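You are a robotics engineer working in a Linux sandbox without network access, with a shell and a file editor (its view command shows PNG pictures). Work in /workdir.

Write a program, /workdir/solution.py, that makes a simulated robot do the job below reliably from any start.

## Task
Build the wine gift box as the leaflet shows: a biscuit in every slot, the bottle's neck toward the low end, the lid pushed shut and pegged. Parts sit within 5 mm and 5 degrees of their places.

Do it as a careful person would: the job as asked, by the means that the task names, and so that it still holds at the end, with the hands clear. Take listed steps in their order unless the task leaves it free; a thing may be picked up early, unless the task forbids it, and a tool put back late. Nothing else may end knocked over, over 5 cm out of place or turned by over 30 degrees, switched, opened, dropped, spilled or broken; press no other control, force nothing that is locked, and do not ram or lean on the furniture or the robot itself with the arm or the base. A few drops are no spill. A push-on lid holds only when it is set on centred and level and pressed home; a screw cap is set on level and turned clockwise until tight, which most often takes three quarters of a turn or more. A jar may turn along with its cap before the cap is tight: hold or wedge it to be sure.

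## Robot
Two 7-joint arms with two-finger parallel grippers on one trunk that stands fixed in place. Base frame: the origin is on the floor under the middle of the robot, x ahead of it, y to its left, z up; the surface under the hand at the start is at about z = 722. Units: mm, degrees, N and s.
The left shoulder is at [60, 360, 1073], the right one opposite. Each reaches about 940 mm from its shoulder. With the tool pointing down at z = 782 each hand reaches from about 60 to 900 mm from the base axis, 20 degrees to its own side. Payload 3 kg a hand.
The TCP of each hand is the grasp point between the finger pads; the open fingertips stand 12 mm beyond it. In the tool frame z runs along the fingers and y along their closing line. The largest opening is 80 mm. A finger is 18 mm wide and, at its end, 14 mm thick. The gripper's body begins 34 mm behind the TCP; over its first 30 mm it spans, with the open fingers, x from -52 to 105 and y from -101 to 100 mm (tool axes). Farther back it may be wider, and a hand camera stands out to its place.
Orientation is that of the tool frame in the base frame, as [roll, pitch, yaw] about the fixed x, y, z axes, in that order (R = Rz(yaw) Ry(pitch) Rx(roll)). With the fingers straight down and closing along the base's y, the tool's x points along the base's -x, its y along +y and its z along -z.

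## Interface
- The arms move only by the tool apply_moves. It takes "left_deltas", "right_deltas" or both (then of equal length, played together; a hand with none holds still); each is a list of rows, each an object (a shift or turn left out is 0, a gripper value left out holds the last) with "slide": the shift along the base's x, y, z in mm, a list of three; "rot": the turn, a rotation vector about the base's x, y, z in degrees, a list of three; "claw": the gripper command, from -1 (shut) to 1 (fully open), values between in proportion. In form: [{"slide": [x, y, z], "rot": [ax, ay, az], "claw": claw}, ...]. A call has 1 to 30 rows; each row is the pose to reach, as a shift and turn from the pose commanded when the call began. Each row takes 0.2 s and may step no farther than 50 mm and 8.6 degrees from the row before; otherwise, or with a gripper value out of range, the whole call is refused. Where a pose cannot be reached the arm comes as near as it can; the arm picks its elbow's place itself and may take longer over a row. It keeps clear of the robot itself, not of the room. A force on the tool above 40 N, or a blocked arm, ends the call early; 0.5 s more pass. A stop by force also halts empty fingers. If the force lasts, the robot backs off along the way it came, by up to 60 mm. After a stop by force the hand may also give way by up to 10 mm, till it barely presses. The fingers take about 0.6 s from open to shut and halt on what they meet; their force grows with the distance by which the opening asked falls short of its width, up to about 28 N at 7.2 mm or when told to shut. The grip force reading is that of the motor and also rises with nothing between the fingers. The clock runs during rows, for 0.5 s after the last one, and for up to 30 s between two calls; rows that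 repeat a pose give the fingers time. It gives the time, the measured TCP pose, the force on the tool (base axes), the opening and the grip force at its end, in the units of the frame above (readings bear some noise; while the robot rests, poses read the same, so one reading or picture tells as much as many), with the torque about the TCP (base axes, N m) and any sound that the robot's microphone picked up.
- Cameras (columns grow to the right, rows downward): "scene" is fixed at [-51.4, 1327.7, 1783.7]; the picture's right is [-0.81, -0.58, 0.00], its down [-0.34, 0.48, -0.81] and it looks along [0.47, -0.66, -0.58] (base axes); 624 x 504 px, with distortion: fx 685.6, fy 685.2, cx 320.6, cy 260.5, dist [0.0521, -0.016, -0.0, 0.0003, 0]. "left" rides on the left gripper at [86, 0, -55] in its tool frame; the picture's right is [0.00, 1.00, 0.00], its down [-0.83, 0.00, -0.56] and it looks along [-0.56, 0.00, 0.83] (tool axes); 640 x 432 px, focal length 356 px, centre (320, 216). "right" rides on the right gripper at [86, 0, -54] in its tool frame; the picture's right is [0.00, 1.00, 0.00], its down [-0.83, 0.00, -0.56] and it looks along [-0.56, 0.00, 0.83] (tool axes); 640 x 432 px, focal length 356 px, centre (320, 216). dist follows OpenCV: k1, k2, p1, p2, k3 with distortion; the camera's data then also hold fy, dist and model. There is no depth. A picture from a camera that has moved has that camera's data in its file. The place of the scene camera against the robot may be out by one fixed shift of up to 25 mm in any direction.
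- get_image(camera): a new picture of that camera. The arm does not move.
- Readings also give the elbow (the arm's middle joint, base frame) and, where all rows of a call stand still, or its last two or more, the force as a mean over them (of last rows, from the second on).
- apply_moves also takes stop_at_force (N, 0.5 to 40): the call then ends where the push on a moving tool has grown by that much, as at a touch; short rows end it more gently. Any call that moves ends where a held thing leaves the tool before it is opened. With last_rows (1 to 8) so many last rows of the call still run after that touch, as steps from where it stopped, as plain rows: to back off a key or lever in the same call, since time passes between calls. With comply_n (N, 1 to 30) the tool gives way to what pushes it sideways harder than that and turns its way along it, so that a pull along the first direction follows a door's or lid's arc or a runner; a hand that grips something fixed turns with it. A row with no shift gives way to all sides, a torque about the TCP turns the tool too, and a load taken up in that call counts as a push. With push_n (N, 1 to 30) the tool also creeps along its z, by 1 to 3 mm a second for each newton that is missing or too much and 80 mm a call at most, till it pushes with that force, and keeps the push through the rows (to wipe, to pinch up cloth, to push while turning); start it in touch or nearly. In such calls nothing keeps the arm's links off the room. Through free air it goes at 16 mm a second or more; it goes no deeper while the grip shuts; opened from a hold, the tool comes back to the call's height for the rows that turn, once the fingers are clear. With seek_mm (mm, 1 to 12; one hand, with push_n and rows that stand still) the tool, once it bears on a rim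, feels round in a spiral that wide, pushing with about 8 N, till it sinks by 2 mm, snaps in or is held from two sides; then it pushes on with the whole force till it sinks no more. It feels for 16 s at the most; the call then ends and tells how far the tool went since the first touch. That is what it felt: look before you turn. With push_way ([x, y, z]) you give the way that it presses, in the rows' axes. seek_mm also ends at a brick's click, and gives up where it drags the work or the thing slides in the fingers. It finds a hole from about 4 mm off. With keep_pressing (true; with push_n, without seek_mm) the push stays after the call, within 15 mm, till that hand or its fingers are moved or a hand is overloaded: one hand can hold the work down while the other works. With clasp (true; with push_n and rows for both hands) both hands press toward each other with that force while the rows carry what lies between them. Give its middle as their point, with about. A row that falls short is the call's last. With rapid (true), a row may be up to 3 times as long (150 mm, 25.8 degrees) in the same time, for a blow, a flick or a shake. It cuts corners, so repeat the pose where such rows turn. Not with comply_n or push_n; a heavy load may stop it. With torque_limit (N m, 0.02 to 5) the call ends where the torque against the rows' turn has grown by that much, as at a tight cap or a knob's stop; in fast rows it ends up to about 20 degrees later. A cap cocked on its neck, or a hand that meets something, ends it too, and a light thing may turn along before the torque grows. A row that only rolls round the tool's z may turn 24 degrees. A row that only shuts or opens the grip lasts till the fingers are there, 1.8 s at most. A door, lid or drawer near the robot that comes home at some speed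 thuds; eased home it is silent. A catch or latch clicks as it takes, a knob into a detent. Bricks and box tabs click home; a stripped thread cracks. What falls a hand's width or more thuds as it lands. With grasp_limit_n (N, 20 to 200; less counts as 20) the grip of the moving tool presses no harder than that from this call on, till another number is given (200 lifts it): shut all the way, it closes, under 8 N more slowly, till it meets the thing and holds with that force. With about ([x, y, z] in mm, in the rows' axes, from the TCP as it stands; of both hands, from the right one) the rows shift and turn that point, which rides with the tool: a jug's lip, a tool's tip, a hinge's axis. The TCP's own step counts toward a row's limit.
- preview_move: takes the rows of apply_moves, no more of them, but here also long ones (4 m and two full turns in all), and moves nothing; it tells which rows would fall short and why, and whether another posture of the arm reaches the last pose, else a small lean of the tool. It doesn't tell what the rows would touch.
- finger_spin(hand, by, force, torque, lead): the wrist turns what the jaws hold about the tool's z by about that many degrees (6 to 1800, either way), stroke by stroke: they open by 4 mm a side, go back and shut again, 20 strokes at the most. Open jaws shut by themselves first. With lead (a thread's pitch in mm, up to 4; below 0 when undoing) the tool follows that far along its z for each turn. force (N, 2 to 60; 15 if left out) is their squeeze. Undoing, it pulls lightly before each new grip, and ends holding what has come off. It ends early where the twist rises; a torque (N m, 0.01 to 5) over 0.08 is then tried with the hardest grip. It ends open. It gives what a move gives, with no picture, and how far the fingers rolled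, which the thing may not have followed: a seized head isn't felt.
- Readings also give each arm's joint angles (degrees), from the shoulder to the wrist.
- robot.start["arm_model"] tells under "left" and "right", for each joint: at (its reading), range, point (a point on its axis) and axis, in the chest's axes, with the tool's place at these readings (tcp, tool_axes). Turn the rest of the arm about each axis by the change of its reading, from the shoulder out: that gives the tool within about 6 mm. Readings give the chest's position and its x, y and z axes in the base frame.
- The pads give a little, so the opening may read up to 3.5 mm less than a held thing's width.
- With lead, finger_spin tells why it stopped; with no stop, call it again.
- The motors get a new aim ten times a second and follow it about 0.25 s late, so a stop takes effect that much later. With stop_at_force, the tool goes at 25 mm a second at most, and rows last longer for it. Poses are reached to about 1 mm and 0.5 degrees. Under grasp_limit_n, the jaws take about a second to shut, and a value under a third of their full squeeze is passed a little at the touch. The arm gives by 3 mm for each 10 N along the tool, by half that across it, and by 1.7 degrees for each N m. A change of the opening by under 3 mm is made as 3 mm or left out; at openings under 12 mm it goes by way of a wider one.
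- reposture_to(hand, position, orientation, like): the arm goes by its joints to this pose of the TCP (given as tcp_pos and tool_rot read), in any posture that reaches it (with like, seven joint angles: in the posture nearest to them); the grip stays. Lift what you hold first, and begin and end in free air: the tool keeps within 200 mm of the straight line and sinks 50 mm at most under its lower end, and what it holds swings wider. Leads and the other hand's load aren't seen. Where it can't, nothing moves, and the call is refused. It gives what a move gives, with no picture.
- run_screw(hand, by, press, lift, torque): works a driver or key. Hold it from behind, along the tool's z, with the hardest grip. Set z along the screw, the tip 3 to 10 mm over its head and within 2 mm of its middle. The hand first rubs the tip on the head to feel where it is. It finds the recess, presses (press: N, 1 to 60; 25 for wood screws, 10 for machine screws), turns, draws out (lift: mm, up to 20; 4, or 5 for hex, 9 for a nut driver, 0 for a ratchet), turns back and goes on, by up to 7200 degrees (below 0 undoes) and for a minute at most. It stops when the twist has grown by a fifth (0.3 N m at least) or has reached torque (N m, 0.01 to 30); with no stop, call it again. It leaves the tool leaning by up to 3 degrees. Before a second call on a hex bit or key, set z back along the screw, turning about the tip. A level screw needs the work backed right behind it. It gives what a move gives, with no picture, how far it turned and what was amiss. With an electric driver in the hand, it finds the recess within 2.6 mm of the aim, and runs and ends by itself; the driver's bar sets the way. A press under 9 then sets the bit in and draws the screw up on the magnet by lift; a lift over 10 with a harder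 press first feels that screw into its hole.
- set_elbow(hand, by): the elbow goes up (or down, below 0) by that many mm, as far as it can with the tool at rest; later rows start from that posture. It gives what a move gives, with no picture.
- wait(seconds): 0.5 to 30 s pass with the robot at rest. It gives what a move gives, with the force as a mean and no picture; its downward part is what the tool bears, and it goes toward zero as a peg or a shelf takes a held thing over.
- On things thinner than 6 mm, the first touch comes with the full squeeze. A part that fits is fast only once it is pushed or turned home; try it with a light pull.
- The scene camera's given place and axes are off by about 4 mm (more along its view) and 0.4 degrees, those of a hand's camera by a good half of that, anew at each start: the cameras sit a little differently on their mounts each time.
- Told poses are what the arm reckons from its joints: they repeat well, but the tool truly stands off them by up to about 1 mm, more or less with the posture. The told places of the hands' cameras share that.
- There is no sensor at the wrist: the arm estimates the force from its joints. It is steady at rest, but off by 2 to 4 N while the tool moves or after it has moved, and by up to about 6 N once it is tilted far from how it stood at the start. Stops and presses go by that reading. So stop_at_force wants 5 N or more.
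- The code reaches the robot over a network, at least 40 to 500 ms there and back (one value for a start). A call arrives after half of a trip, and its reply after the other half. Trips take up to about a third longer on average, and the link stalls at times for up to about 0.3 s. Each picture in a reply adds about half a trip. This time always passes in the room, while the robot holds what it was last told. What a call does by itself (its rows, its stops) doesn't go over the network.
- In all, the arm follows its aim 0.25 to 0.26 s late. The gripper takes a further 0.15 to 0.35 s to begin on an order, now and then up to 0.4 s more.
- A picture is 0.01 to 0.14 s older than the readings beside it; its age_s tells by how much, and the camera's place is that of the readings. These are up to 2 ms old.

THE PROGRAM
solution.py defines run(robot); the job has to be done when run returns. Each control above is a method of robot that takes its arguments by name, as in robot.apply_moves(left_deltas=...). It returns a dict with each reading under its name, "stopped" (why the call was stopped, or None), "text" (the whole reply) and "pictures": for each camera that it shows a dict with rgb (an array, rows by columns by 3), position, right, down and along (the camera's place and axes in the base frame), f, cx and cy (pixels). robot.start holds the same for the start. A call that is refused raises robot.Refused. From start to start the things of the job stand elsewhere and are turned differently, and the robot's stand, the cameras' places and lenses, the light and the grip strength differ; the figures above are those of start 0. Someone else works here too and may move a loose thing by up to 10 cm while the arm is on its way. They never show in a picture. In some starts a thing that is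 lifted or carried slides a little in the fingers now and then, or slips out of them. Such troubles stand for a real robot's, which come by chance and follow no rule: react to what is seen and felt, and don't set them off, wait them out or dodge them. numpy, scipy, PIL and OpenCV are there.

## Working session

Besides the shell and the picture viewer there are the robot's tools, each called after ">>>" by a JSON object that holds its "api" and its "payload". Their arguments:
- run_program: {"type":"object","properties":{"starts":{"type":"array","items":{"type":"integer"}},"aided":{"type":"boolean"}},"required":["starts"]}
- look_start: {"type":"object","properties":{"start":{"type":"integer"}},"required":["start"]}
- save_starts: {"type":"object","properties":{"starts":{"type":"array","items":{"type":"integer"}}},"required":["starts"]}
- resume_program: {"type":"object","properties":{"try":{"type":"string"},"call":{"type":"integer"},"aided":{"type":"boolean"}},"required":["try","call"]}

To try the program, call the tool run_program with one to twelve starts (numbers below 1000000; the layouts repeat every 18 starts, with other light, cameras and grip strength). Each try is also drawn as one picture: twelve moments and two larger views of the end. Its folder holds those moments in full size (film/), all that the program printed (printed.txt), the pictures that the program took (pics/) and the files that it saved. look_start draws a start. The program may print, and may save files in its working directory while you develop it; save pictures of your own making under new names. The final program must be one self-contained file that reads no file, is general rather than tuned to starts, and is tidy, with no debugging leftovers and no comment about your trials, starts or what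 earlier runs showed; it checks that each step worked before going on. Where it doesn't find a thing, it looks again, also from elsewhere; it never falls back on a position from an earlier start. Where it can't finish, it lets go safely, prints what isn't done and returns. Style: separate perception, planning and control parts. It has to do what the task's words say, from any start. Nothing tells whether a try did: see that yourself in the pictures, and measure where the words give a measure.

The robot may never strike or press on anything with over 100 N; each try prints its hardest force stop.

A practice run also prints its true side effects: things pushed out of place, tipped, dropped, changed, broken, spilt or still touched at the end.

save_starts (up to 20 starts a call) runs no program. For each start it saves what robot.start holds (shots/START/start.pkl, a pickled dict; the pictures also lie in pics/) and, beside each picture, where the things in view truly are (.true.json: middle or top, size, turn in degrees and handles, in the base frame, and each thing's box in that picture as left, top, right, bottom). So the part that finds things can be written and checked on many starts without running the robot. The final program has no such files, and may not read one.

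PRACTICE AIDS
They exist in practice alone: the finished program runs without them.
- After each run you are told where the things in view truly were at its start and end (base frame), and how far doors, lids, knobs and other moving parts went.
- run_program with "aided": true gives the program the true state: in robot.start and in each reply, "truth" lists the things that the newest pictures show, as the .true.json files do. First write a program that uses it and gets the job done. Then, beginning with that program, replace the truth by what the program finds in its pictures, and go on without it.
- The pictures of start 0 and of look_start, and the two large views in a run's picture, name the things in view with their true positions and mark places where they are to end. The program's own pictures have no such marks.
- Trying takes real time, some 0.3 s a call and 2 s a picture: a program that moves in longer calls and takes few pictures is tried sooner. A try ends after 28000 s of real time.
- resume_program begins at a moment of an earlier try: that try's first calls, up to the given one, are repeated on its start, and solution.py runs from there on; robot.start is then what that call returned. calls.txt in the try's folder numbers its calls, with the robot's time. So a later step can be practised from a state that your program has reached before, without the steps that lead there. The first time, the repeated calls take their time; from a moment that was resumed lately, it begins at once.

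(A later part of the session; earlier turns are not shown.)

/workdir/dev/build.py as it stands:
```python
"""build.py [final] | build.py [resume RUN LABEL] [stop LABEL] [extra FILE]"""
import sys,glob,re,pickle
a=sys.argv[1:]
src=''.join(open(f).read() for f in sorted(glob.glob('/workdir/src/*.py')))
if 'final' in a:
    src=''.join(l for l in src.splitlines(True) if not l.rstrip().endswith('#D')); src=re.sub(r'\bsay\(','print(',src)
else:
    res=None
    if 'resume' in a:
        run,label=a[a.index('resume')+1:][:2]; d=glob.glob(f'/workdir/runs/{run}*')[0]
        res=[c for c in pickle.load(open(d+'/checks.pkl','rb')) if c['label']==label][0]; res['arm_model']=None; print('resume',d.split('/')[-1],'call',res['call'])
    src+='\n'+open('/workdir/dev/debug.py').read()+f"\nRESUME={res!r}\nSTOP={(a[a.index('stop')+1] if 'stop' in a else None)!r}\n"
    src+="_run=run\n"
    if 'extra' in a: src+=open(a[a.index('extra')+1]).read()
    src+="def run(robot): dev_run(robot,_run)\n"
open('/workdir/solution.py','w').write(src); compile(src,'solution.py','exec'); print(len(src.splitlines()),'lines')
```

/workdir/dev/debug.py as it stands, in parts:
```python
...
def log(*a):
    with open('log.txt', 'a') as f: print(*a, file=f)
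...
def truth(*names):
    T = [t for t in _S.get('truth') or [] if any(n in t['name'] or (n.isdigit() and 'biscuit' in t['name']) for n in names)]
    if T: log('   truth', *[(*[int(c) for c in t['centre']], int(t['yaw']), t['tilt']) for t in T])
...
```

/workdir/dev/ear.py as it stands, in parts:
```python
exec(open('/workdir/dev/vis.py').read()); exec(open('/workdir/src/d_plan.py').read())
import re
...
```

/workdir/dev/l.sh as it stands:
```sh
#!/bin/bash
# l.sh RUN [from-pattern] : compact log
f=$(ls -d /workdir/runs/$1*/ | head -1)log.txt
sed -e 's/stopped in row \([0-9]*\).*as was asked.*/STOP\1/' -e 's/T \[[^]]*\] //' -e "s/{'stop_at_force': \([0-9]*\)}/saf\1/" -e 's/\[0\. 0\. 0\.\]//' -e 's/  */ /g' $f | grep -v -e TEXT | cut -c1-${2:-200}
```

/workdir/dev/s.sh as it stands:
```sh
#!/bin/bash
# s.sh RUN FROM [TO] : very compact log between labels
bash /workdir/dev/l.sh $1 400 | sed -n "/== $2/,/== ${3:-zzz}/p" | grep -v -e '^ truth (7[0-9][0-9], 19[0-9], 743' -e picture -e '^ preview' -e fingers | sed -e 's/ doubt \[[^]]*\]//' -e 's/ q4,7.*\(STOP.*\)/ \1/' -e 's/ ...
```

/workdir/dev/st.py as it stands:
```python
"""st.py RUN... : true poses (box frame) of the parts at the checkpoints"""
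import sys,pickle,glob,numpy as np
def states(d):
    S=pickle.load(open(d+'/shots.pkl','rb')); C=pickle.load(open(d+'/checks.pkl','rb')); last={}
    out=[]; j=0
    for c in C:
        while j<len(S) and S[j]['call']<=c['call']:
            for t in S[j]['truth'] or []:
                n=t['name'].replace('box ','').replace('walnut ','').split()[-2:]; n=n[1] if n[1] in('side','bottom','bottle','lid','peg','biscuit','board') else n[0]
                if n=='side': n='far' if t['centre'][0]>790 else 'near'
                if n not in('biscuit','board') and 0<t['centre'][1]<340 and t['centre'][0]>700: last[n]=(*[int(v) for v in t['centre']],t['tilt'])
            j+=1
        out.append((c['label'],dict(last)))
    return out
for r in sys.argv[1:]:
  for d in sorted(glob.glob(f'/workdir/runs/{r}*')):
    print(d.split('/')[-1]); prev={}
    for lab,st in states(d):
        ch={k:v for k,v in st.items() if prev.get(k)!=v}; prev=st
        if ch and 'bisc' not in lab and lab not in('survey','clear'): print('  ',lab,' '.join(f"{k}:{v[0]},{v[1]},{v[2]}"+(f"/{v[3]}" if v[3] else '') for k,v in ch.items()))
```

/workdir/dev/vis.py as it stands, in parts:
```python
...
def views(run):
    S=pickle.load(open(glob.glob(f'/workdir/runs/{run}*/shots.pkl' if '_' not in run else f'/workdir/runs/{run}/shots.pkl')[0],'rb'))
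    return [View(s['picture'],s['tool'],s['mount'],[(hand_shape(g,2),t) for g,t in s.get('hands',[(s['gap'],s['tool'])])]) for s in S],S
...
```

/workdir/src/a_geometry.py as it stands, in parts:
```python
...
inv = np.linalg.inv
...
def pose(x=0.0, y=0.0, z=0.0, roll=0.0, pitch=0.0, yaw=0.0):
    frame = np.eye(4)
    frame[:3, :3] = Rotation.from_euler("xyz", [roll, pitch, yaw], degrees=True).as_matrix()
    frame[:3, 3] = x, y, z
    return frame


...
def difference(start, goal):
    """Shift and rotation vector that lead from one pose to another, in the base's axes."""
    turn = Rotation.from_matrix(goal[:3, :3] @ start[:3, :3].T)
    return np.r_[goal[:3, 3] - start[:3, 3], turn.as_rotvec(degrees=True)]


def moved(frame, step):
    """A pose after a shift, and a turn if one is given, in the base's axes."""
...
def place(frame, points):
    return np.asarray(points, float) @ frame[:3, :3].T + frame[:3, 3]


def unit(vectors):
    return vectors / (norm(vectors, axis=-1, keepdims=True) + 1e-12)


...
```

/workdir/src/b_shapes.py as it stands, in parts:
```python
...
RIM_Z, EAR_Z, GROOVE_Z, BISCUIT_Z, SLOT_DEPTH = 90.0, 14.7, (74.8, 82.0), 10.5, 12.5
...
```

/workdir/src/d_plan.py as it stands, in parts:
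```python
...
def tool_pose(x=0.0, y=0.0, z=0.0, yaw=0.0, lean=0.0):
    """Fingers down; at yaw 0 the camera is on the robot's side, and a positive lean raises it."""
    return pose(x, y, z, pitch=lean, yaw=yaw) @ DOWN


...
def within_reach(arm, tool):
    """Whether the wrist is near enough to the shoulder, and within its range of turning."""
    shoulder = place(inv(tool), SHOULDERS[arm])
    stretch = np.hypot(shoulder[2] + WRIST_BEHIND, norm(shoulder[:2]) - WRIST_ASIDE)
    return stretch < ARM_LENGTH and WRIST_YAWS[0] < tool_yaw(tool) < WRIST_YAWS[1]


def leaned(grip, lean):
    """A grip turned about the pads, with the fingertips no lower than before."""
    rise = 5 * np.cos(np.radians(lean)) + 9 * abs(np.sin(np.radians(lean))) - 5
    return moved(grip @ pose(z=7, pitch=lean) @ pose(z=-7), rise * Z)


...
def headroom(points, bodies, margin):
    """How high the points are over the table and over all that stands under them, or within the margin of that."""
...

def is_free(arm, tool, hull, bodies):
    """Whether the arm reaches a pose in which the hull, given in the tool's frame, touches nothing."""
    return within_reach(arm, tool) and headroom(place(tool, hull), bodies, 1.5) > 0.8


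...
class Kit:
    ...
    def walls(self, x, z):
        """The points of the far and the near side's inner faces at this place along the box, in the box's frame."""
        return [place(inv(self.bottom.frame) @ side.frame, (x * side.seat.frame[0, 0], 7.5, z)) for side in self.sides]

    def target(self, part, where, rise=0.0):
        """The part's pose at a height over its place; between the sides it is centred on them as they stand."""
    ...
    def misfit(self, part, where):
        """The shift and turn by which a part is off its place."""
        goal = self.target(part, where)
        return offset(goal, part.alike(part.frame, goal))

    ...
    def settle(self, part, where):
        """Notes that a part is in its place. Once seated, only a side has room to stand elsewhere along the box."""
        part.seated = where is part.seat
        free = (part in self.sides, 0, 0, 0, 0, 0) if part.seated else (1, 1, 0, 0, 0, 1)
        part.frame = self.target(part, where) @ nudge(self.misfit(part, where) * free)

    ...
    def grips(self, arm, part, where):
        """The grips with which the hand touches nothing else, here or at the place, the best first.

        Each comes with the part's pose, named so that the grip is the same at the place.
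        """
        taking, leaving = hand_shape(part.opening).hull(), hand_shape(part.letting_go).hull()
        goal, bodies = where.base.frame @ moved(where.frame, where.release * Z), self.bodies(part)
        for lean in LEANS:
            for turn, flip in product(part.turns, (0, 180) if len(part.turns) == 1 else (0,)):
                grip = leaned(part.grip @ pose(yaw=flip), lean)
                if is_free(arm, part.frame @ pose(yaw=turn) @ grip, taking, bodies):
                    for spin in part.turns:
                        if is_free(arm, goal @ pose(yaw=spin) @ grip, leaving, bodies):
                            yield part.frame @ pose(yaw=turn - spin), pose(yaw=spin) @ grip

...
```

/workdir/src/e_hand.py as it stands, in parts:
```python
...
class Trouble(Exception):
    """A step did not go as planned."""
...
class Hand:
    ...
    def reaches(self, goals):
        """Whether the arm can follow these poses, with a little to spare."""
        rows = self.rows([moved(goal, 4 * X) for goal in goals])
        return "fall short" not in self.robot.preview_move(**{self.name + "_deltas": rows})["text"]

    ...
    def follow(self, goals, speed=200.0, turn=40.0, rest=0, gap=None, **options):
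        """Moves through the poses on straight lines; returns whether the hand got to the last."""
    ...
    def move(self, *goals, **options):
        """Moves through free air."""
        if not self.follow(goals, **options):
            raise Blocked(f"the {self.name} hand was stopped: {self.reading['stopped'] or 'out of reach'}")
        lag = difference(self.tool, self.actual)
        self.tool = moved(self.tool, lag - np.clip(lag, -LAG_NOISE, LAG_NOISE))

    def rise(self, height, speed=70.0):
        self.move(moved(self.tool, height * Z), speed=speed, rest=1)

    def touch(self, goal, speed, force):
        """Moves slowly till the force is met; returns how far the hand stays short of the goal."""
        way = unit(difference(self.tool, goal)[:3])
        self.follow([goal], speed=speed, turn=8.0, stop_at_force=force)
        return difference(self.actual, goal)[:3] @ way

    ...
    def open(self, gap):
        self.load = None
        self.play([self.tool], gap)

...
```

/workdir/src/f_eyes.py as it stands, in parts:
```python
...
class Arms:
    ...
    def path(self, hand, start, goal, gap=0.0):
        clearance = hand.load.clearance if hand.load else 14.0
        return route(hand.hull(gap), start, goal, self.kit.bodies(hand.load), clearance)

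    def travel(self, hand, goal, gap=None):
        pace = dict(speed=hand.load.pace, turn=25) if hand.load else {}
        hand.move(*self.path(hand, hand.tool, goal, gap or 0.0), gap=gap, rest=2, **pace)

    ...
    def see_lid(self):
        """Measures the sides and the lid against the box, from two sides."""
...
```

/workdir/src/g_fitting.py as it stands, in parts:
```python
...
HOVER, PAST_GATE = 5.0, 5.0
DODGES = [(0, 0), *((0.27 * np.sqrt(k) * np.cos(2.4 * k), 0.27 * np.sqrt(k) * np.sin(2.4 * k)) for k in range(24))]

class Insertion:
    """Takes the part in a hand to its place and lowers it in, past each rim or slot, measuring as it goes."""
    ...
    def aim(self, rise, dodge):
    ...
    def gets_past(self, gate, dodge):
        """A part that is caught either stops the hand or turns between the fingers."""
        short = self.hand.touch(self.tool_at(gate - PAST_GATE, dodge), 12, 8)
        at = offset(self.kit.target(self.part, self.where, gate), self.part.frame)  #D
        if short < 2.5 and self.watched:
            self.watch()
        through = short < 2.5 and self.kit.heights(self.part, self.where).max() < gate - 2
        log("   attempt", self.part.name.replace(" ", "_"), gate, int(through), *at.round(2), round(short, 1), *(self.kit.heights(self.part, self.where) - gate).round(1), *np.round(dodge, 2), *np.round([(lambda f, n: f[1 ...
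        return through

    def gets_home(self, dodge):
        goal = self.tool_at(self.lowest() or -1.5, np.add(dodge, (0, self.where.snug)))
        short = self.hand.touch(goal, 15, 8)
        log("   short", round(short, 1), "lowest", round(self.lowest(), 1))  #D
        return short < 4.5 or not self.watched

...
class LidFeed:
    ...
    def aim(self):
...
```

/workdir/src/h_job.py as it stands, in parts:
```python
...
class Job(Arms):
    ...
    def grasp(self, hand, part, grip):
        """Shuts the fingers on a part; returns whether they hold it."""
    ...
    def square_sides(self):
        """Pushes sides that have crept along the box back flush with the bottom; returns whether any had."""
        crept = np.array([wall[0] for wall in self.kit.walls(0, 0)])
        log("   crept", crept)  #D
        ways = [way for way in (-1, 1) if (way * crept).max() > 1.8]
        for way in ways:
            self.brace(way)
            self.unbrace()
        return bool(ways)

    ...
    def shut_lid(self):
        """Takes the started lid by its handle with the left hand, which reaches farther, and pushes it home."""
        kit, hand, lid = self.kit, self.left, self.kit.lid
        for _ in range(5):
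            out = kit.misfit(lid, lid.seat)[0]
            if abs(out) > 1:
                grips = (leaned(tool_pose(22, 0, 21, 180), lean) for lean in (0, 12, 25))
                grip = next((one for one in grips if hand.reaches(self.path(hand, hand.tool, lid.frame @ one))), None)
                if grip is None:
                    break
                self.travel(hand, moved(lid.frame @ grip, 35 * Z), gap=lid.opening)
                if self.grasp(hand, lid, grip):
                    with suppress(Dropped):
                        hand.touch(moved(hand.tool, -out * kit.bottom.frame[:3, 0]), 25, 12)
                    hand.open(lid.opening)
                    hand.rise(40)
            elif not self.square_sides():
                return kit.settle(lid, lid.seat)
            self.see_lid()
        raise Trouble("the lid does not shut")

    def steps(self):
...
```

```bash
cd /workdir; python3 dev/att.py 021; grep keys runs/021_start2/log.txt | cut -c1-400; python3 dev/st.py 021_start7 021_start2; bash dev/s.sh 021_start7 bottle zzz 150 | grep -v -e register -e "fit bottom" -e aside -e "^ truth" -e " n[0-9]* .* 1.0 ->" | cut -c1-140 | sed -n '8,70p'; bash dev/s.sh 021_start17 neck_yoke | head; grep preview runs/021_start17/log.txt | tail -3
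```

```text
biscuit@12 36 through 36 mean ok [-0.   -0.03  0.02  0.  ] sd [0.32 0.19 0.15]
side@10 22 through 16 mean ok [-0.14 -0.24  0.03  0.  ] sd [0.35 0.34 0.1 ]
end@90 12 through 12 mean ok [-0.1  -0.05  0.11 92.07] sd [0.34 0.46 0.13]
end@10 19 through 12 mean ok [-0.16 -0.19  0.05 92.2 ] sd [0.3  0.51 0.16]
body@90 6 through 6 mean ok [-0.25  0.06 -0.03 92.47] sd [0.31 0.29 0.19]
body@75 18 through 6 mean ok [-0.02  0.06  0.05 92.43] sd [0.19 0.38 0.15]
neck@90 6 through 6 mean ok [ 0.1  -0.07  0.06 92.38] sd [0.24 0.35 0.17]
neck@75 50 through 7 mean ok [ 0.04  0.05  0.03 92.38] sd [0.34 0.47 0.13]
peg@15 5 through 5 mean ok [ 0.17 -0.22 -0.09 73.93] sd [0.19 0.31 0.11]
bottle@78 5 through 5 mean ok [-0.36 -0.   -0.02 92.65] sd [0.35 0.19 0.17]
keys ['stopped', 'text', 'taken', 'truth', 'pictures']
021_start7
   pull bottom:779,190,743
   far_side far:835,190,797
   near_side near:725,190,797
   tall_end bottom:780,190,743 near:725,191,797 tall:781,326,797
   low_end low:779,55,789
   body_yoke low:780,54,789 body:780,262,772
   neck_yoke bottom:781,189,743 far:836,192,797 near:726,190,797 tall:781,325,797 low:782,54,789 body:781,263,772 neck:781,120,779
   bottle neck:781,119,779 bottle:781,190,793
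   start_lid far:836,190,797 near:726,189,797 low:781,54,789 body:781,262,772 neck:781,118,779 bottle:781,189,793 lid:781,30,838
021_start2
   pull bottom:777,190,743
   far_side far:832,190,797
   near_side bottom:776,190,743 far:831,189,797 near:721,192,797
   tall_end bottom:777,191,743 far:832,189,797 tall:779,326,797
   low_end low:774,56,789
   body_yoke near:722,193,797 low:774,55,789 body:778,263,772
   neck_yoke near:722,194,797 tall:780,326,797 neck:776,119,779
   bottle low:775,55,789 bottle:777,191,793
   start_lid bottom:777,190,743 far:832,188,797 near:722,191,797 body:778,262,772 neck:776,118,779 bottle:777,190,793 lid:774,30,838
   shut_lid far:832,189,797 lid:777,183,838
   peg peg:775,56,834
#562 r n1 [0 0 0.] -1.0 -> [791.3 -145. 767.4] [179.8 -0.2 180 ] F [2. -1.4 -0.7] gap 17.6 29.6
#563 r n2 [0 0 0.] -> [791.3 -145. 767.4] [179.8 -0.2 180 ] F [2.1 -1.5 -0.9] gap 17.6 29.9
#564 r n6 [0 0 25.] -> [791.7 -145.2 792. ] [179.9 -0.1 -179.9] F [1.5 -2.8 -1.3] gap 17.6 29.7
#565 r n30 [-7.48 -27.59 79.33] [0.16 0.16 -89.58] -> [784.4 -173.2 871.4] [-180 -0.4 90.3] F [1.2 -0.7 -1.4] gap 17.6 30.3
#566 r n6 [0 0 -24.09] [0 0 0.] -> [784. -172.1 847.5] [179.9 -0.2 90.5] F [-0.2 1.4 -2.2] gap 17.6 29.7
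 fit far side [-0.52 -0.07 0 -0.06 -0.03 0.08] 106/135
 fit near side [-0.09 -0.07 -0.04 -0.05 0.01 -0.05] 128/163
 fit lid [-0.87 0.39 0.18 -0.24 -0.12 0.25] 53/57
 lid in box [288.51 0.7 -0.4 -0.14 -0.12 0.16]
 miss [-1.99 11.69 0.6 0.12 -0.24 -0.18]
#571 r n7 [-1.99 11.69 0.6 ] [0.12 -0.24 -0.18] -> [782.2 -160.9 848.1] [179.9 -0.2 90.6] F [1.8 -0.3 -1.5] gap 17.6 29.7
 fit far side [0.27 -0.02 -0.02 -0.01 -0.01 0.03] 124/137
 fit near side [0.08 -0.97 0 -0.62 -0.04 -0.02] 131/167
 fit lid [0.08 0.74 0.41 0.01 -0.02 -0.22] 53/62
 lid in box [277.18 -1.19 0.74 -0.13 -0.14 0.15]
 miss [0.16 -0.14 -0.56 0.02 0.01 0.1 ]
#576 r n3 [0.16 -0.14 -0.56] [0.02 0.01 0.1 ] -> [782.1 -161. 847.8] [179.5 -0.3 90.1] F [2.8 -0.2 -2.2] gap 17.6 30.2
#578 l n10 [0 0 -40.] saf12 -> [780.4 354.9 823.4] [-179.9 -0.1 90.5] F [1. 1.2 2. ] gap 80.0 0.1
#579 l n8 [0.1 -12. 0 ] saf12 -> [780 344.2 823.9] [-179.9 -0.1 90.7] F [0.8 5.7 -1.5] gap 80.0 0.1
#580 r n4 [-0.74 6.3 0.12] -> [781.4 -155. 847.4] [179.5 -0.2 90.5] F [1.1 -1.7 -2.2] gap 17.6 29.8
#581 r n3 [1.36 0.33 0.87] -> [782.6 -153.9 848.7] [179.5 -0.2 90.5] F [1.4 -2.5 -2.4] gap 17.6 30.0
#582 r n3 [0.16 -0.77 -0.43] -> [783.4 -154.7 848.3] [179.5 -0.2 90.5] F [0.9 -1. -2.6] gap 17.6 30.3
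#583 r n3 [-0.64 0.03 -0.03] -> [782.4 -154.9 848.4] [179.5 -0.2 90.5] F [0.5 -0.8 -1.6] gap 17.6 30.1
 lid attempt [2.23 -0.36 0.13] [0.27 -0.14 0.05]
#584 r n9 [-0.12 14. 0 ] saf8 -> [782.7 -140.8 848. ] [179.6 -0.2 90.5] F [2. 0.5 -4.1] gap 17.6 30.5
#585 r n23 [-0.89 104.88 0 ] saf12 -> [781.4 -36.3 848.2] [179.8 -0.3 90.5] F [0.5 -1.4 -3.2] gap 17.6 30.5
#586 l n8 [-0.05 6. 45. ] -> [779.5 348.4 869.3] [-179.9 -0.1 90.6] F [0.7 2. 0.4] gap 80.0 0.0
#587 l n17 [-300.12 71.66 130.73] [0 0 89.52] -> [479.4 419.9 999.9] [179.8 0.1 -180 ] F [1.8 2.1 -0.1] gap 80.0 0.1
#588 r n1 [0 0 0.] 0.0 -> [781.9 -36. 848. ] [179.7 -0.4 90.5] F [1.3 -0.1 0.1] gap 39.8 0.0
#589 r n7 [0 0 50.] -> [781.5 -36.2 898.3] [179.7 -0.4 90.5] F [-0.2 -2.6 -2.7] gap 39.8 0.1
#590 r n19 [-301.87 -264.06 101.66] [-0.47 -0.2 119.65] -> [479.4 -300.3 999.1] [179.7 0.2 -150 ] F [0 -1.6 -1.8] gap 39.8 0.1
 fit far side [-0.13 0.01 0.02 0.01 0.01 -0.02] 92/94
 fit near side [-0.36 -0.09 -0.03 -0.03 -0.01 0.04] 109/159
 fit lid [-1.42 -0.38 -1.08 -0.04 0.34 0.34] 64/86
 lid in box [150.2 -0.59 0 -0.08 0.3 0.38]
== start_lid at call 594 t=991.8 real 1041
#596 l n30 [0.05 -125.83 -9.32] [-0.19 15.72 179.7 ] 0.0 -> [781.9 9. 882.6] [-179.9 0.1 -89.1] F [0.7 3.3 1.7] gap 40.2 0.0
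#597 l n2 [0 0 -19.] [0 0 0.] -> [781.6 9.3 863.6] [-179.9 0.1 -89.2] F [0.8 2.4 0 ] gap 40.2 0.0
#598 l n6 [0 0 -16.] saf12 -> [781.8 9.2 847.2] [-179.9 0.1 -89.2] F [0.3 1. -0.8] gap 40.2 0.0
#599 l n1 [0 0 0.] -1.0 -> [781.9 9.2 847.4] [-179.9 0.1 -89.2] F [0.7 0.5 -0.2] gap 17.6 29.9
#600 l n2 [0 0 0.] -> [781.9 9.2 847.4] [-179.9 0.1 -89.2] F [0.8 0.6 -0.1] gap 17.6 29.9
#601 l n30 [-1.22 140.5 0 ] saf12 -> [780.9 150.6 848.1] [-179.9 0 -89.2] F [-0.1 2.4 -0.6] gap 17.6 29.9
#602 l n3 [-0.08 9.69 0 ] saf12 -> [780.2 159.6 847.9] [-179.9 -0.1 -89.2] F [1.7 1.6 0.8] gap 17.6 30.2
#603 l n1 [0 0 0.] 0.0 -> [780.2 159.6 848. ] [-179.9 0 -89.2] F [1.2 1.6 0.7] gap 39.8 0.1
#604 l n6 [0 0 40.] -> [780.3 159.8 887.7] [-179.9 0 -89.2] F [0.8 2. -0.5] gap 39.8 0.1
 fit far side [-0.08 -0.09 0 -0.06 0 0 ] 80/85
 fit near side [-0.04 -0.04 -0.03 -0.01 -0.02 0.04] 101/152
 fit lid [0.99 1.03 -2.28 -0.33 -0.37 -0.49] 51/71
 lid in box [0.44 -0.03 -1.55 -0.22 -0.57 -0.11]
 crept [-1.61 -2.02]
#610 l n10 [0 0 -40.] saf12 -> [779.4 353.5 823.6] [180 0.2 90.2] F [0.9 2.8 0.3] gap 79.6 0.0
#611 l n7 [0.09 -12. 0 ] saf12 -> [779.9 342.8 823.6] [180 0.3 90.4] F [-0.2 5.8 -0.2] gap 79.6 0.0
#612 l n8 [-0.04 6. 45. ] -> [779.6 347.3 868.3] [-180 0.2 90.2] F [0.3 1.2 -0.9] gap 79.6 0.0
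 fit far side [-0.12 -0.08 0.02 -0.06 -0.02 0.01] 80/115
 fit near side [-0.1 -0.01 -0.04 0 -0.04 0.01] 109/152
 fit lid [0.86 0.42 -0.04 -0.2 -0.07 -0.15] 56/71
 lid in box [0.47 0.26 -1.73 -0.42 -0.64 -0.24]
 crept [-1.49 -2.12]
#618 l n10 [0 0 -40.] [0 0.05 0 ] saf12 -> [779.6 352. 823.5] [179.7 0.1 90.5] F [-0.8 3.2 0.4] gap 79.6 0.1
#619 l n8 [0.08 -12. 0 ] [0 0 -0.] saf12 -> [779.9 342.9 823.6] [179.7 0.2 90.5] F [-0.1 7.3 0.5] gap 79.6 0.1
#620 l n8 [-0.04 6. 45. ] -> [780.2 346.1 868.9] [179.7 0.1 90.5] F [0.9 3.6 -0.4] gap 79.6 0.0
 fit far side [0.05 -0.08 0.02 -0.05 0 -0.01] 80/114
 fit near side [0.06 -0.09 -0.02 -0.06 0 0.01] 107/151
== neck_yoke at call 399 t=659.4 real 652
>> Stopped: there is no way to take the bottle. Not done: bottle, start_lid, shut_lid, peg.
#400 l n16 [-268.1 301.07 134.74] [0 0.05 0.52] -> [479.1 420.1 999.5] [179.7 0.1 179.9] F [1.6 -1.5 -0.2] gap 19.0 0.0
```

```bash
cd /workdir; for s in 2 7 6; do echo start $s; grep "attempt neck_yoke 75" runs/021_start$s/log.txt | awk '{print $4,"| x",$5,"y",$6,"yaw",$10,"| short",$11,"h",$12,$13,"| d",$14,$15,"gap",$16}' ; done; python3 - <<'E'
exec(open('/workdir/dev/vis.py').read())
V,S=views('021_start7')
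for hand in ('left','right'):
    A=[];b=[]
    for s in S:
        if s['hand']==hand: A.append(np.c_[s['tool'][:3,:3],np.eye(3)]); b.append(s['picture']['position']-s['tool'][:3,3])
    A=np.concatenate(A);b=np.concatenate(b); x=np.linalg.lstsq(A,b,rcond=None)[0]; r=(b-A@x).reshape(-1,3); print(hand,x,r.std(0),np.abs(r).max(0))
E
```

```text
start 2
0 | x 1.69 y 0.11 yaw 0.0 | short 2.7 h -1.2 -2.6 | d 0 0 gap 92.48
0 | x 0.65 y 0.31 yaw -0.07 | short 4.6 h -0.0 -0.5 | d 0.0 0.0 gap 92.44
0 | x 0.91 y 0.0 yaw 0.02 | short 2.4 h -0.1 -3.1 | d -0.2 0.18 gap 93.46
0 | x 1.21 y -0.97 yaw -0.2 | short 4.7 h 0.0 -0.4 | d 0.03 -0.38 gap 92.49
0 | x 1.17 y 0.32 yaw -0.19 | short 5.2 h 0.4 0.1 | d 0.28 0.37 gap 92.43
0 | x 0.37 y -0.06 yaw -0.24 | short 2.7 h -1.4 -2.5 | d -0.53 -0.09 gap 92.39
0 | x 1.61 y -0.75 yaw 0.13 | short 3.2 h -0.9 -2.0 | d 0.51 -0.32 gap 92.66
0 | x 0.31 y 0.16 yaw -0.19 | short 5.1 h 0.1 0.1 | d -0.17 0.64 gap 92.38
0 | x 0.44 y -0.92 yaw 0.15 | short 5.1 h 0.5 0.1 | d -0.33 -0.63 gap 92.38
1 | x 0.47 y 0.19 yaw 0.16 | short -0.1 h -4.9 -5.2 | d 0.72 0.26 gap 92.33
start 7
0 | x 1.06 y 0.44 yaw -0.01 | short 5.4 h 0.5 0.4 | d 0 0 gap 91.81
0 | x 0.68 y 0.18 yaw -0.11 | short 5.0 h -0.2 0.0 | d 0.0 0.0 gap 91.89
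0 | x 0.65 y 0.24 yaw -0.19 | short 4.9 h -0.3 -0.0 | d -0.2 0.18 gap 92.09
0 | x 0.74 y 0.08 yaw 0.31 | short 5.4 h 0.5 0.3 | d 0.03 -0.38 gap 92.28
0 | x 1.08 y 0.76 yaw 0.1 | short 5.6 h 0.3 0.7 | d 0.28 0.37 gap 92.29
0 | x 0.07 y 0.22 yaw 0.02 | short 5.1 h -0.4 0.2 | d -0.53 -0.09 gap 92.25
0 | x 1.4 y -0.58 yaw -0.03 | short 5.4 h 0.5 0.3 | d 0.51 -0.32 gap 92.21
0 | x 0.93 y 0.5 yaw 0.01 | short 5.9 h 1.2 0.8 | d -0.17 0.64 gap 92.27
0 | x 0.73 y -0.77 yaw 0.05 | short 2.5 h -1.4 -2.8 | d -0.33 -0.63 gap 92.31
0 | x 0.98 y 0.31 yaw -0.02 | short 5.4 h 0.5 0.4 | d 0.72 0.26 gap 92.28
0 | x -0.08 y 0.4 yaw -0.11 | short 5.4 h 0.3 0.4 | d -0.75 0.31 gap 92.21
0 | x 1.43 y -0.19 yaw -0.12 | short 2.3 h 0.2 -3.5 | d 0.36 -0.77 gap 94.69
0 | x 0.82 y 1.29 yaw -0.24 | short 5.3 h 0.5 0.2 | d 0.27 0.85 gap 93.72
0 | x 0.2 y -0.8 yaw -0.15 | short 2.0 h -0.0 -3.6 | d -0.81 -0.47 gap 93.83
0 | x 1.99 y 0.13 yaw 0.01 | short 5.2 h 0.6 0.0 | d 0.95 -0.21 gap 92.57
0 | x 0.44 y 0.65 yaw -0.05 | short 5.9 h 1.1 0.8 | d -0.58 0.83 gap 92.57
0 | x 0.51 y -1.01 yaw -0.24 | short 6.0 h 1.3 0.9 | d -0.13 -1.04 gap 92.25
0 | x 1.07 y 0.2 yaw -0.23 | short 5.7 h 0.7 0.7 | d 0.83 0.7 gap 92.18
0 | x -0.45 y 0.2 yaw 0.13 | short 5.6 h 0.7 0.5 | d -1.11 0.05 gap 92.26
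1 | x 0.31 y -0.87 yaw -0.02 | short 0.3 h -4.8 -5.1 | d 0.81 -0.81 gap 92.13
0 | x 0.2 y 1.66 yaw 0.01 | short 5.3 h 0.2 0.4 | d -0.06 1.18 gap 92.16
0 | x -0.17 y -0.27 yaw 0.07 | short 2.5 h -1.6 -2.7 | d -0.77 -0.93 gap 92.24
0 | x 1.58 y 0.69 yaw -0.23 | short 5.4 h 0.8 0.3 | d 1.23 0.17 gap 92.27
0 | x -0.55 y 1.57 yaw 0.25 | short 5.8 h 0.6 0.8 | d -1.04 0.72 gap 92.36
1 | x -0.39 y -0.27 yaw -0.08 | short -0.2 h -5.1 -5.5 | d 0.29 -1.26 gap 92.18
start 6
0 | x 0.06 y -0.51 yaw 0.14 | short 0.6 h 0.5 -5.5 | d 0 0 gap 94.15
0 | x 0.54 y -0.28 yaw -0.09 | short 0.8 h 0.3 -5.1 | d 0.0 0.0 gap 93.94
0 | x 1.05 y -0.1 yaw -0.2 | short 1.8 h 0.3 -4.4 | d -0.2 0.18 gap 94.31
0 | x 0.93 y -0.89 yaw -0.19 | short 5.5 h 0.8 0.4 | d 0.03 -0.38 gap 93.08
0 | x 1.03 y -0.28 yaw -0.07 | short 2.4 h 0.2 -3.7 | d 0.28 0.37 gap 94.46
0 | x 0.21 y -0.5 yaw -0.17 | short 5.4 h 0.5 0.4 | d -0.53 -0.09 gap 92.77
0 | x 0.56 y -1.3 yaw -0.16 | short 5.0 h -0.1 0.0 | d 0.51 -0.32 gap 92.7
0 | x 0.36 y -0.22 yaw -0.15 | short 5.1 h 0.1 0.1 | d -0.17 0.64 gap 92.77
0 | x -0.19 y -1.09 yaw -0.33 | short 5.2 h 0.1 0.3 | d -0.33 -0.63 gap 92.74
1 | x 0.46 y 0.41 yaw -0.23 | short -0.2 h -5.3 -4.9 | d 0.72 0.26 gap 93.16
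left [ 85.63  -0.02 -54.5    0.59   1.19   0.26] [0.16 0.18 0.16] [0.49 0.46 0.6 ]
right [ 85.5   -0.54 -55.09  -0.75  -0.11  -0.37] [0.21 0.12 0.22] [0.43 0.4  0.47]
```

```bash
cd /workdir; grep "attempt .*end 10" runs/021*/log.txt | awk '{print substr($1,10,8),$3,$5,"x",$6,"y",$7,"short",$12,"h",$13,$14,"d",$15,$16}' | awk '$3==0' ; python3 - <<'E'
def sub(f,a,b):
    s=open(f).read(); assert s.count(a)==1,(f,a,s.count(a)); open(f,'w').write(s.replace(a,b))
f='src/e_hand.py'
sub(f,'''    def touch(self, goal, speed, force):
        """Moves slowly till the force is met; returns how far the hand stays short of the goal."""
        way = unit(difference(self.tool, goal)[:3])
        self.follow([goal], speed=speed, turn=8.0, stop_at_force=force)
''','''    def touch(self, goal, speed, force, via=()):
        """Moves slowly till the force is met; returns how far the hand stays short of the goal."""
        way = unit(difference(self.tool, goal)[:3])
        self.follow([*via, goal], speed=speed, turn=8.0, stop_at_force=force)
''')
f='src/g_fitting.py'
sub(f,'''        short = self.hand.touch(self.tool_at(gate - PAST_GATE, dodge), 12, 8)
''','''        if self.part in self.kit.yokes and gate < RIM_Z:
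            short = self.slide_ears_in(gate, dodge)
        else:
            short = self.hand.touch(self.tool_at(gate - PAST_GATE, dodge), 12, 8)
''')
sub(f,'''    def gets_home(''','''    def slide_ears_in(self, gate, dodge):
        """Dips one edge of a yoke's ears into the grooves and slides it along till the other edge drops in, too."""
        def tool_at(depth, aside, tilt):
            ears = self.kit.target(self.part, self.where, gate - depth) @ pose(dodge[0], dodge[1] + aside, EAR_Z, tilt)
            return ears @ pose(z=-EAR_Z) @ inv(self.hand.hold)

        self.hand.move(tool_at(*EAR_SLIDE[0]), speed=20, turn=12, rest=1)
        *via, goal = (tool_at(*stage) for stage in EAR_SLIDE[1:])
        return self.hand.touch(goal, 4, 13, via)

    def gets_home(''')
sub(f,"DODGES = [","EAR_SLIDE = [(-2.5, 1.7, 6), (0.7, 1.7, 6), (2.5, -1.7, 6), (4, 0.3, 5), (7, 0, 0)]     # depth, shift aside, tilt\nDODGES = [")
sub('src/d_plan.py','''def is_free(arm, tool, hull, bodies):
    """Whether the arm reaches a pose in which the hull, given in the tool's frame, touches nothing."""
    return within_reach(arm, tool) and headroom(place(tool, hull), bodies, 1.5) > 0.8''','''def is_free(arm, tool, hull, bodies, margin):
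    """Whether the arm reaches a pose in which the hull, given in the tool's frame, touches nothing."""
    return within_reach(arm, tool) and headroom(place(tool, hull), bodies, margin) > 0.8''')
sub('src/d_plan.py',"@ grip, taking, bodies):","@ grip, taking, bodies, 1.5):")
sub('src/d_plan.py',"@ grip, leaving, bodies):","@ grip, leaving, bodies, -0.5 if part is self.bottle else 1.5):")
f='src/h_job.py'
sub(f,"(way * crept).max() > 1.8]","(way * crept).max() > 3]")
sub(f,'''        for _ in range(5):
            out = kit.misfit(lid, lid.seat)[0]
            if abs(out) > 1:
                grips = (leaned(tool_pose(22, 0, 21, 180), lean) for lean in (0, 12, 25))
                grip = next((one for one in grips if hand.reaches(self.path(hand, hand.tool, lid.frame @ one))), None)
                if grip is None:
                    break
                self.travel(hand, moved(lid.frame @ grip, 35 * Z), gap=lid.opening)
                if self.grasp(hand, lid, grip):
                    with suppress(Dropped):
                        hand.touch(moved(hand.tool, -out * kit.bottom.frame[:3, 0]), 25, 12)
                    hand.open(lid.opening)
                    hand.rise(40)
            elif not self.square_sides():
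                return kit.settle(lid, lid.seat)
            self.see_lid()
        raise Trouble("the lid does not shut")
''','''        for attempt in range(5):
            out = kit.misfit(lid, lid.seat)[0]
            if abs(out) < 1 + 0.3 * attempt:
                return kit.settle(lid, lid.seat)
            grips = (leaned(tool_pose(22, 0, 21, 180), lean) for lean in (0, 12, 25))
            grip = next((one for one in grips if hand.reaches(self.path(hand, hand.tool, lid.frame @ one))), None)
            if grip is None:
                break
            self.travel(hand, moved(lid.frame @ grip, 35 * Z), gap=lid.opening)
            if self.grasp(hand, lid, grip):
                with suppress(Dropped):
                    hand.touch(moved(hand.tool, -out * kit.bottom.frame[:3, 0]), 25, 12)
                hand.open(lid.opening)
                hand.rise(40)
            self.see_lid()
            if attempt == 0 and self.square_sides():
                self.see_lid()
        raise Trouble("the lid does not shut")
''')
E
cat > dev/x_ears.py <<'E'
_pg = Insertion.pass_gate
def _pass_gate(self, gate):
    if not (self.part in self.kit.yokes and gate < RIM_Z): return _pg(self, gate)
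    for dodge in [(0,0),(0,0),(0,.6),(0,-.6),(.5,0),(-.5,0),(0,1.1),(0,-1.1),(0,0),(0,0),(0,0),(0,0)]:
        self.aim(gate + HOVER, dodge)
        self.gets_past(gate, dodge)
        log('   crept', np.array([w[0] for w in self.kit.walls(0, 0)])); truth('side', 'bottom')
    raise _Stop
Insertion.pass_gate = _pass_gate
E
python3 dev/build.py resume 021_start7 body_yoke extra dev/x_ears.py
```

```text
start2/l tall_end 0 x -0.22 y -0.02 short 5.9 h 1.2 0.6 d 0 0
start2/l tall_end 0 x 0.27 y 0.45 short 5.3 h 0.3 0.3 d 0.0 0.0
start2/l tall_end 0 x -0.02 y 0.41 short 5.1 h 0.0 0.3 d -0.2 0.18
start2/l low_end 0 x 0.03 y 0.21 short 5.4 h 0.4 0.5 d 0 0
start4/l tall_end 0 x 0.13 y -0.25 short 5.6 h 0.6 0.7 d 0 0
start4/l tall_end 0 x 0.59 y -0.57 short 5.5 h 0.6 0.4 d 0.0 0.0
start4/l tall_end 0 x -0.26 y -0.7 short 4.0 h -0.9 -1.0 d -0.2 0.18
resume 021_start7 call 362
1785 lines
```

```bash
cd /workdir && ls && cat dev/x_ears.py && cat dev/debug.py
```

```text
dev
old
pics
runs
shots
solution.py
src
start0
_pg = Insertion.pass_gate
def _pass_gate(self, gate):
    if not (self.part in self.kit.yokes and gate < RIM_Z): return _pg(self, gate)
    for dodge in [(0,0),(0,0),(0,.6),(0,-.6),(.5,0),(-.5,0),(0,1.1),(0,-1.1),(0,0),(0,0),(0,0),(0,0)]:
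        self.aim(gate + HOVER, dodge)
        self.gets_past(gate, dodge)
        log('   crept', np.array([w[0] for w in self.kit.walls(0, 0)])); truth('side', 'bottom')
    raise _Stop
Insertion.pass_gate = _pass_gate
# ---- development harness
import pickle as _pk, time as _time, os as _os
np.set_printoptions(suppress=True, precision=2, linewidth=220)
_S = dict(calls=0, shots=[], quiet=False, t0=_time.time(), checks=[])
def v6(T): return np.r_[T[:3, 3], Rotation.from_matrix(T[:3, :3]).as_euler('xyz', degrees=True)]
def log(*a):
    with open('log.txt', 'a') as f: print(*a, file=f)
def say(*a):
    log('>>', *a); print(*a)
def trace(h, rows, options):
    r = h.reading; n = h.name; last = rows[-1]
    extra = {k: v for k, v in r.items() if 'sound' in k or 'since' in k}
    log(f"#{_S['calls']} t{r['time']} {n[0]} n{len(rows)}", np.array(last.get('slide', [])), np.array(last.get('rot', [])), rows[0].get('claw', ''), options or '', '->', np.array(r[n + '_tcp_pos']), 'lag', difference(h.tool, h.actual)[:3].round(1), np.array(r[n + '_tool_rot']),
        'F', np.array(r[n + '_wrist_force']), 'T', np.array(r[n + '_torque']), 'gap', r[n + '_finger_gap'], r[n + '_finger_force'], 'q4,7', r[n + '_joint angles'][3], r[n + '_joint angles'][6], r['stopped'] or '', extra or '')
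    if r['stopped'] or 'seek_mm' in options: log('   TEXT', ' | '.join(l for l in r['text'].splitlines() if not l.startswith(('left_', 'right_', 'chest', 'time'))))
def keep(arms, h, picture):
    log(f"#{_S['calls']} picture {len(_S['shots'])}", h.name)
    _S['shots'].append(dict(picture=picture, tool=h.actual, cmd=h.tool, mount=h.mount, gap=h.gap, hands=[(x.gap,x.actual) for x in (arms.left,arms.right)], frames={p.name:p.frame for p in arms.kit.parts}, hand=h.name, call=_S['calls'], truth=_S.get('truth')))
def truth(*names):
    T = [t for t in _S.get('truth') or [] if any(n in t['name'] or (n.isdigit() and 'biscuit' in t['name']) for n in names)]
    if T: log('   truth', *[(*[int(c) for c in t['centre']], int(t['yaw']), t['tilt']) for t in T])
def show(what, fit, ref=None):
    log('   fit', what, v6(fit.frame) if ref is None else offset(ref, fit.frame), 'doubt', fit.doubt, f'{fit.matched:.0f}/{fit.visible}')
class _Counted:
    def __init__(s, robot): s._r = robot
    def __getattr__(s, k):
        v = getattr(s._r, k)
        if k in ('start', 'Refused') or not callable(v): return v
        def call(*a, **kw):
            _S['calls'] += 1
            r = v(*a, **kw)
            if k == 'preview_move' and 'short' in r['text']: log('   preview', r['text'][:130])
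            if k == 'get_image':
                _S['truth'] = r.get('truth')
                if len(_S['shots']) == 0: log('keys', list(r))
            return r
        return call
def checkpoint(job, label):
    _S['checks'].append(dict(label=label, call=_S['calls'], state=job_state(job)))
    _pk.dump(_S['checks'], open('checks.pkl', 'wb')); log(f"== {label} at call {_S['calls']} t={job.left.reading['time']} real {_time.time() - _S['t0']:.0f}")
def job_state(job):
    return dict(mounts={h.name: h.mount.tolist() for h in (job.left, job.right)}, parts={p.name: (None if p.frame is None else p.frame.tolist(), p.seated) for p in job.kit.parts})
def restore(job, state):
    for h in (job.left, job.right): h.mount = np.array(state['mounts'][h.name])
    for p in job.kit.parts:
        if p.name in state['parts']:
            f, p.seated = state['parts'][p.name]; p.frame = None if f is None else np.array(f)
class _Stop(BaseException): pass
_steps = Job.steps
def _dev_steps(job):
    st = [(l.replace(' ', '_'), f) for l, f in _steps(job)]
    if RESUME:
        restore(job, RESUME['state']); st = st[[s[0] for s in st].index(RESUME['label']) + 1:]
    def wrap(l, f):
        def g():
            f(); checkpoint(job, l)
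            if l == STOP: raise _Stop
        return g
    return [(l, wrap(l, f)) for l, f in st]
Job.steps = _dev_steps
def dev_run(robot, body):
    if RESUME:
        _S['calls'] = RESUME['call']
        r = robot.wait(seconds=0.5); st = dict(r); st['arm_model'] = RESUME['arm_model']
        st['pictures'] = {n: robot.get_image(camera=n)['pictures'][n] for n in ('left', 'right')}
        _S['calls'] += 3
    c = _Counted(robot)
    if RESUME: c.start = st
    try: body(c)
    except _Stop: pass
    except Exception:
        import traceback; say(traceback.format_exc()[-900:])
    finally:
        _pk.dump(_S['shots'], open('shots.pkl', 'wb')); print('real', round(_time.time() - _S['t0']), 'calls', _S['calls'], 'pictures', len(_S['shots']))
```

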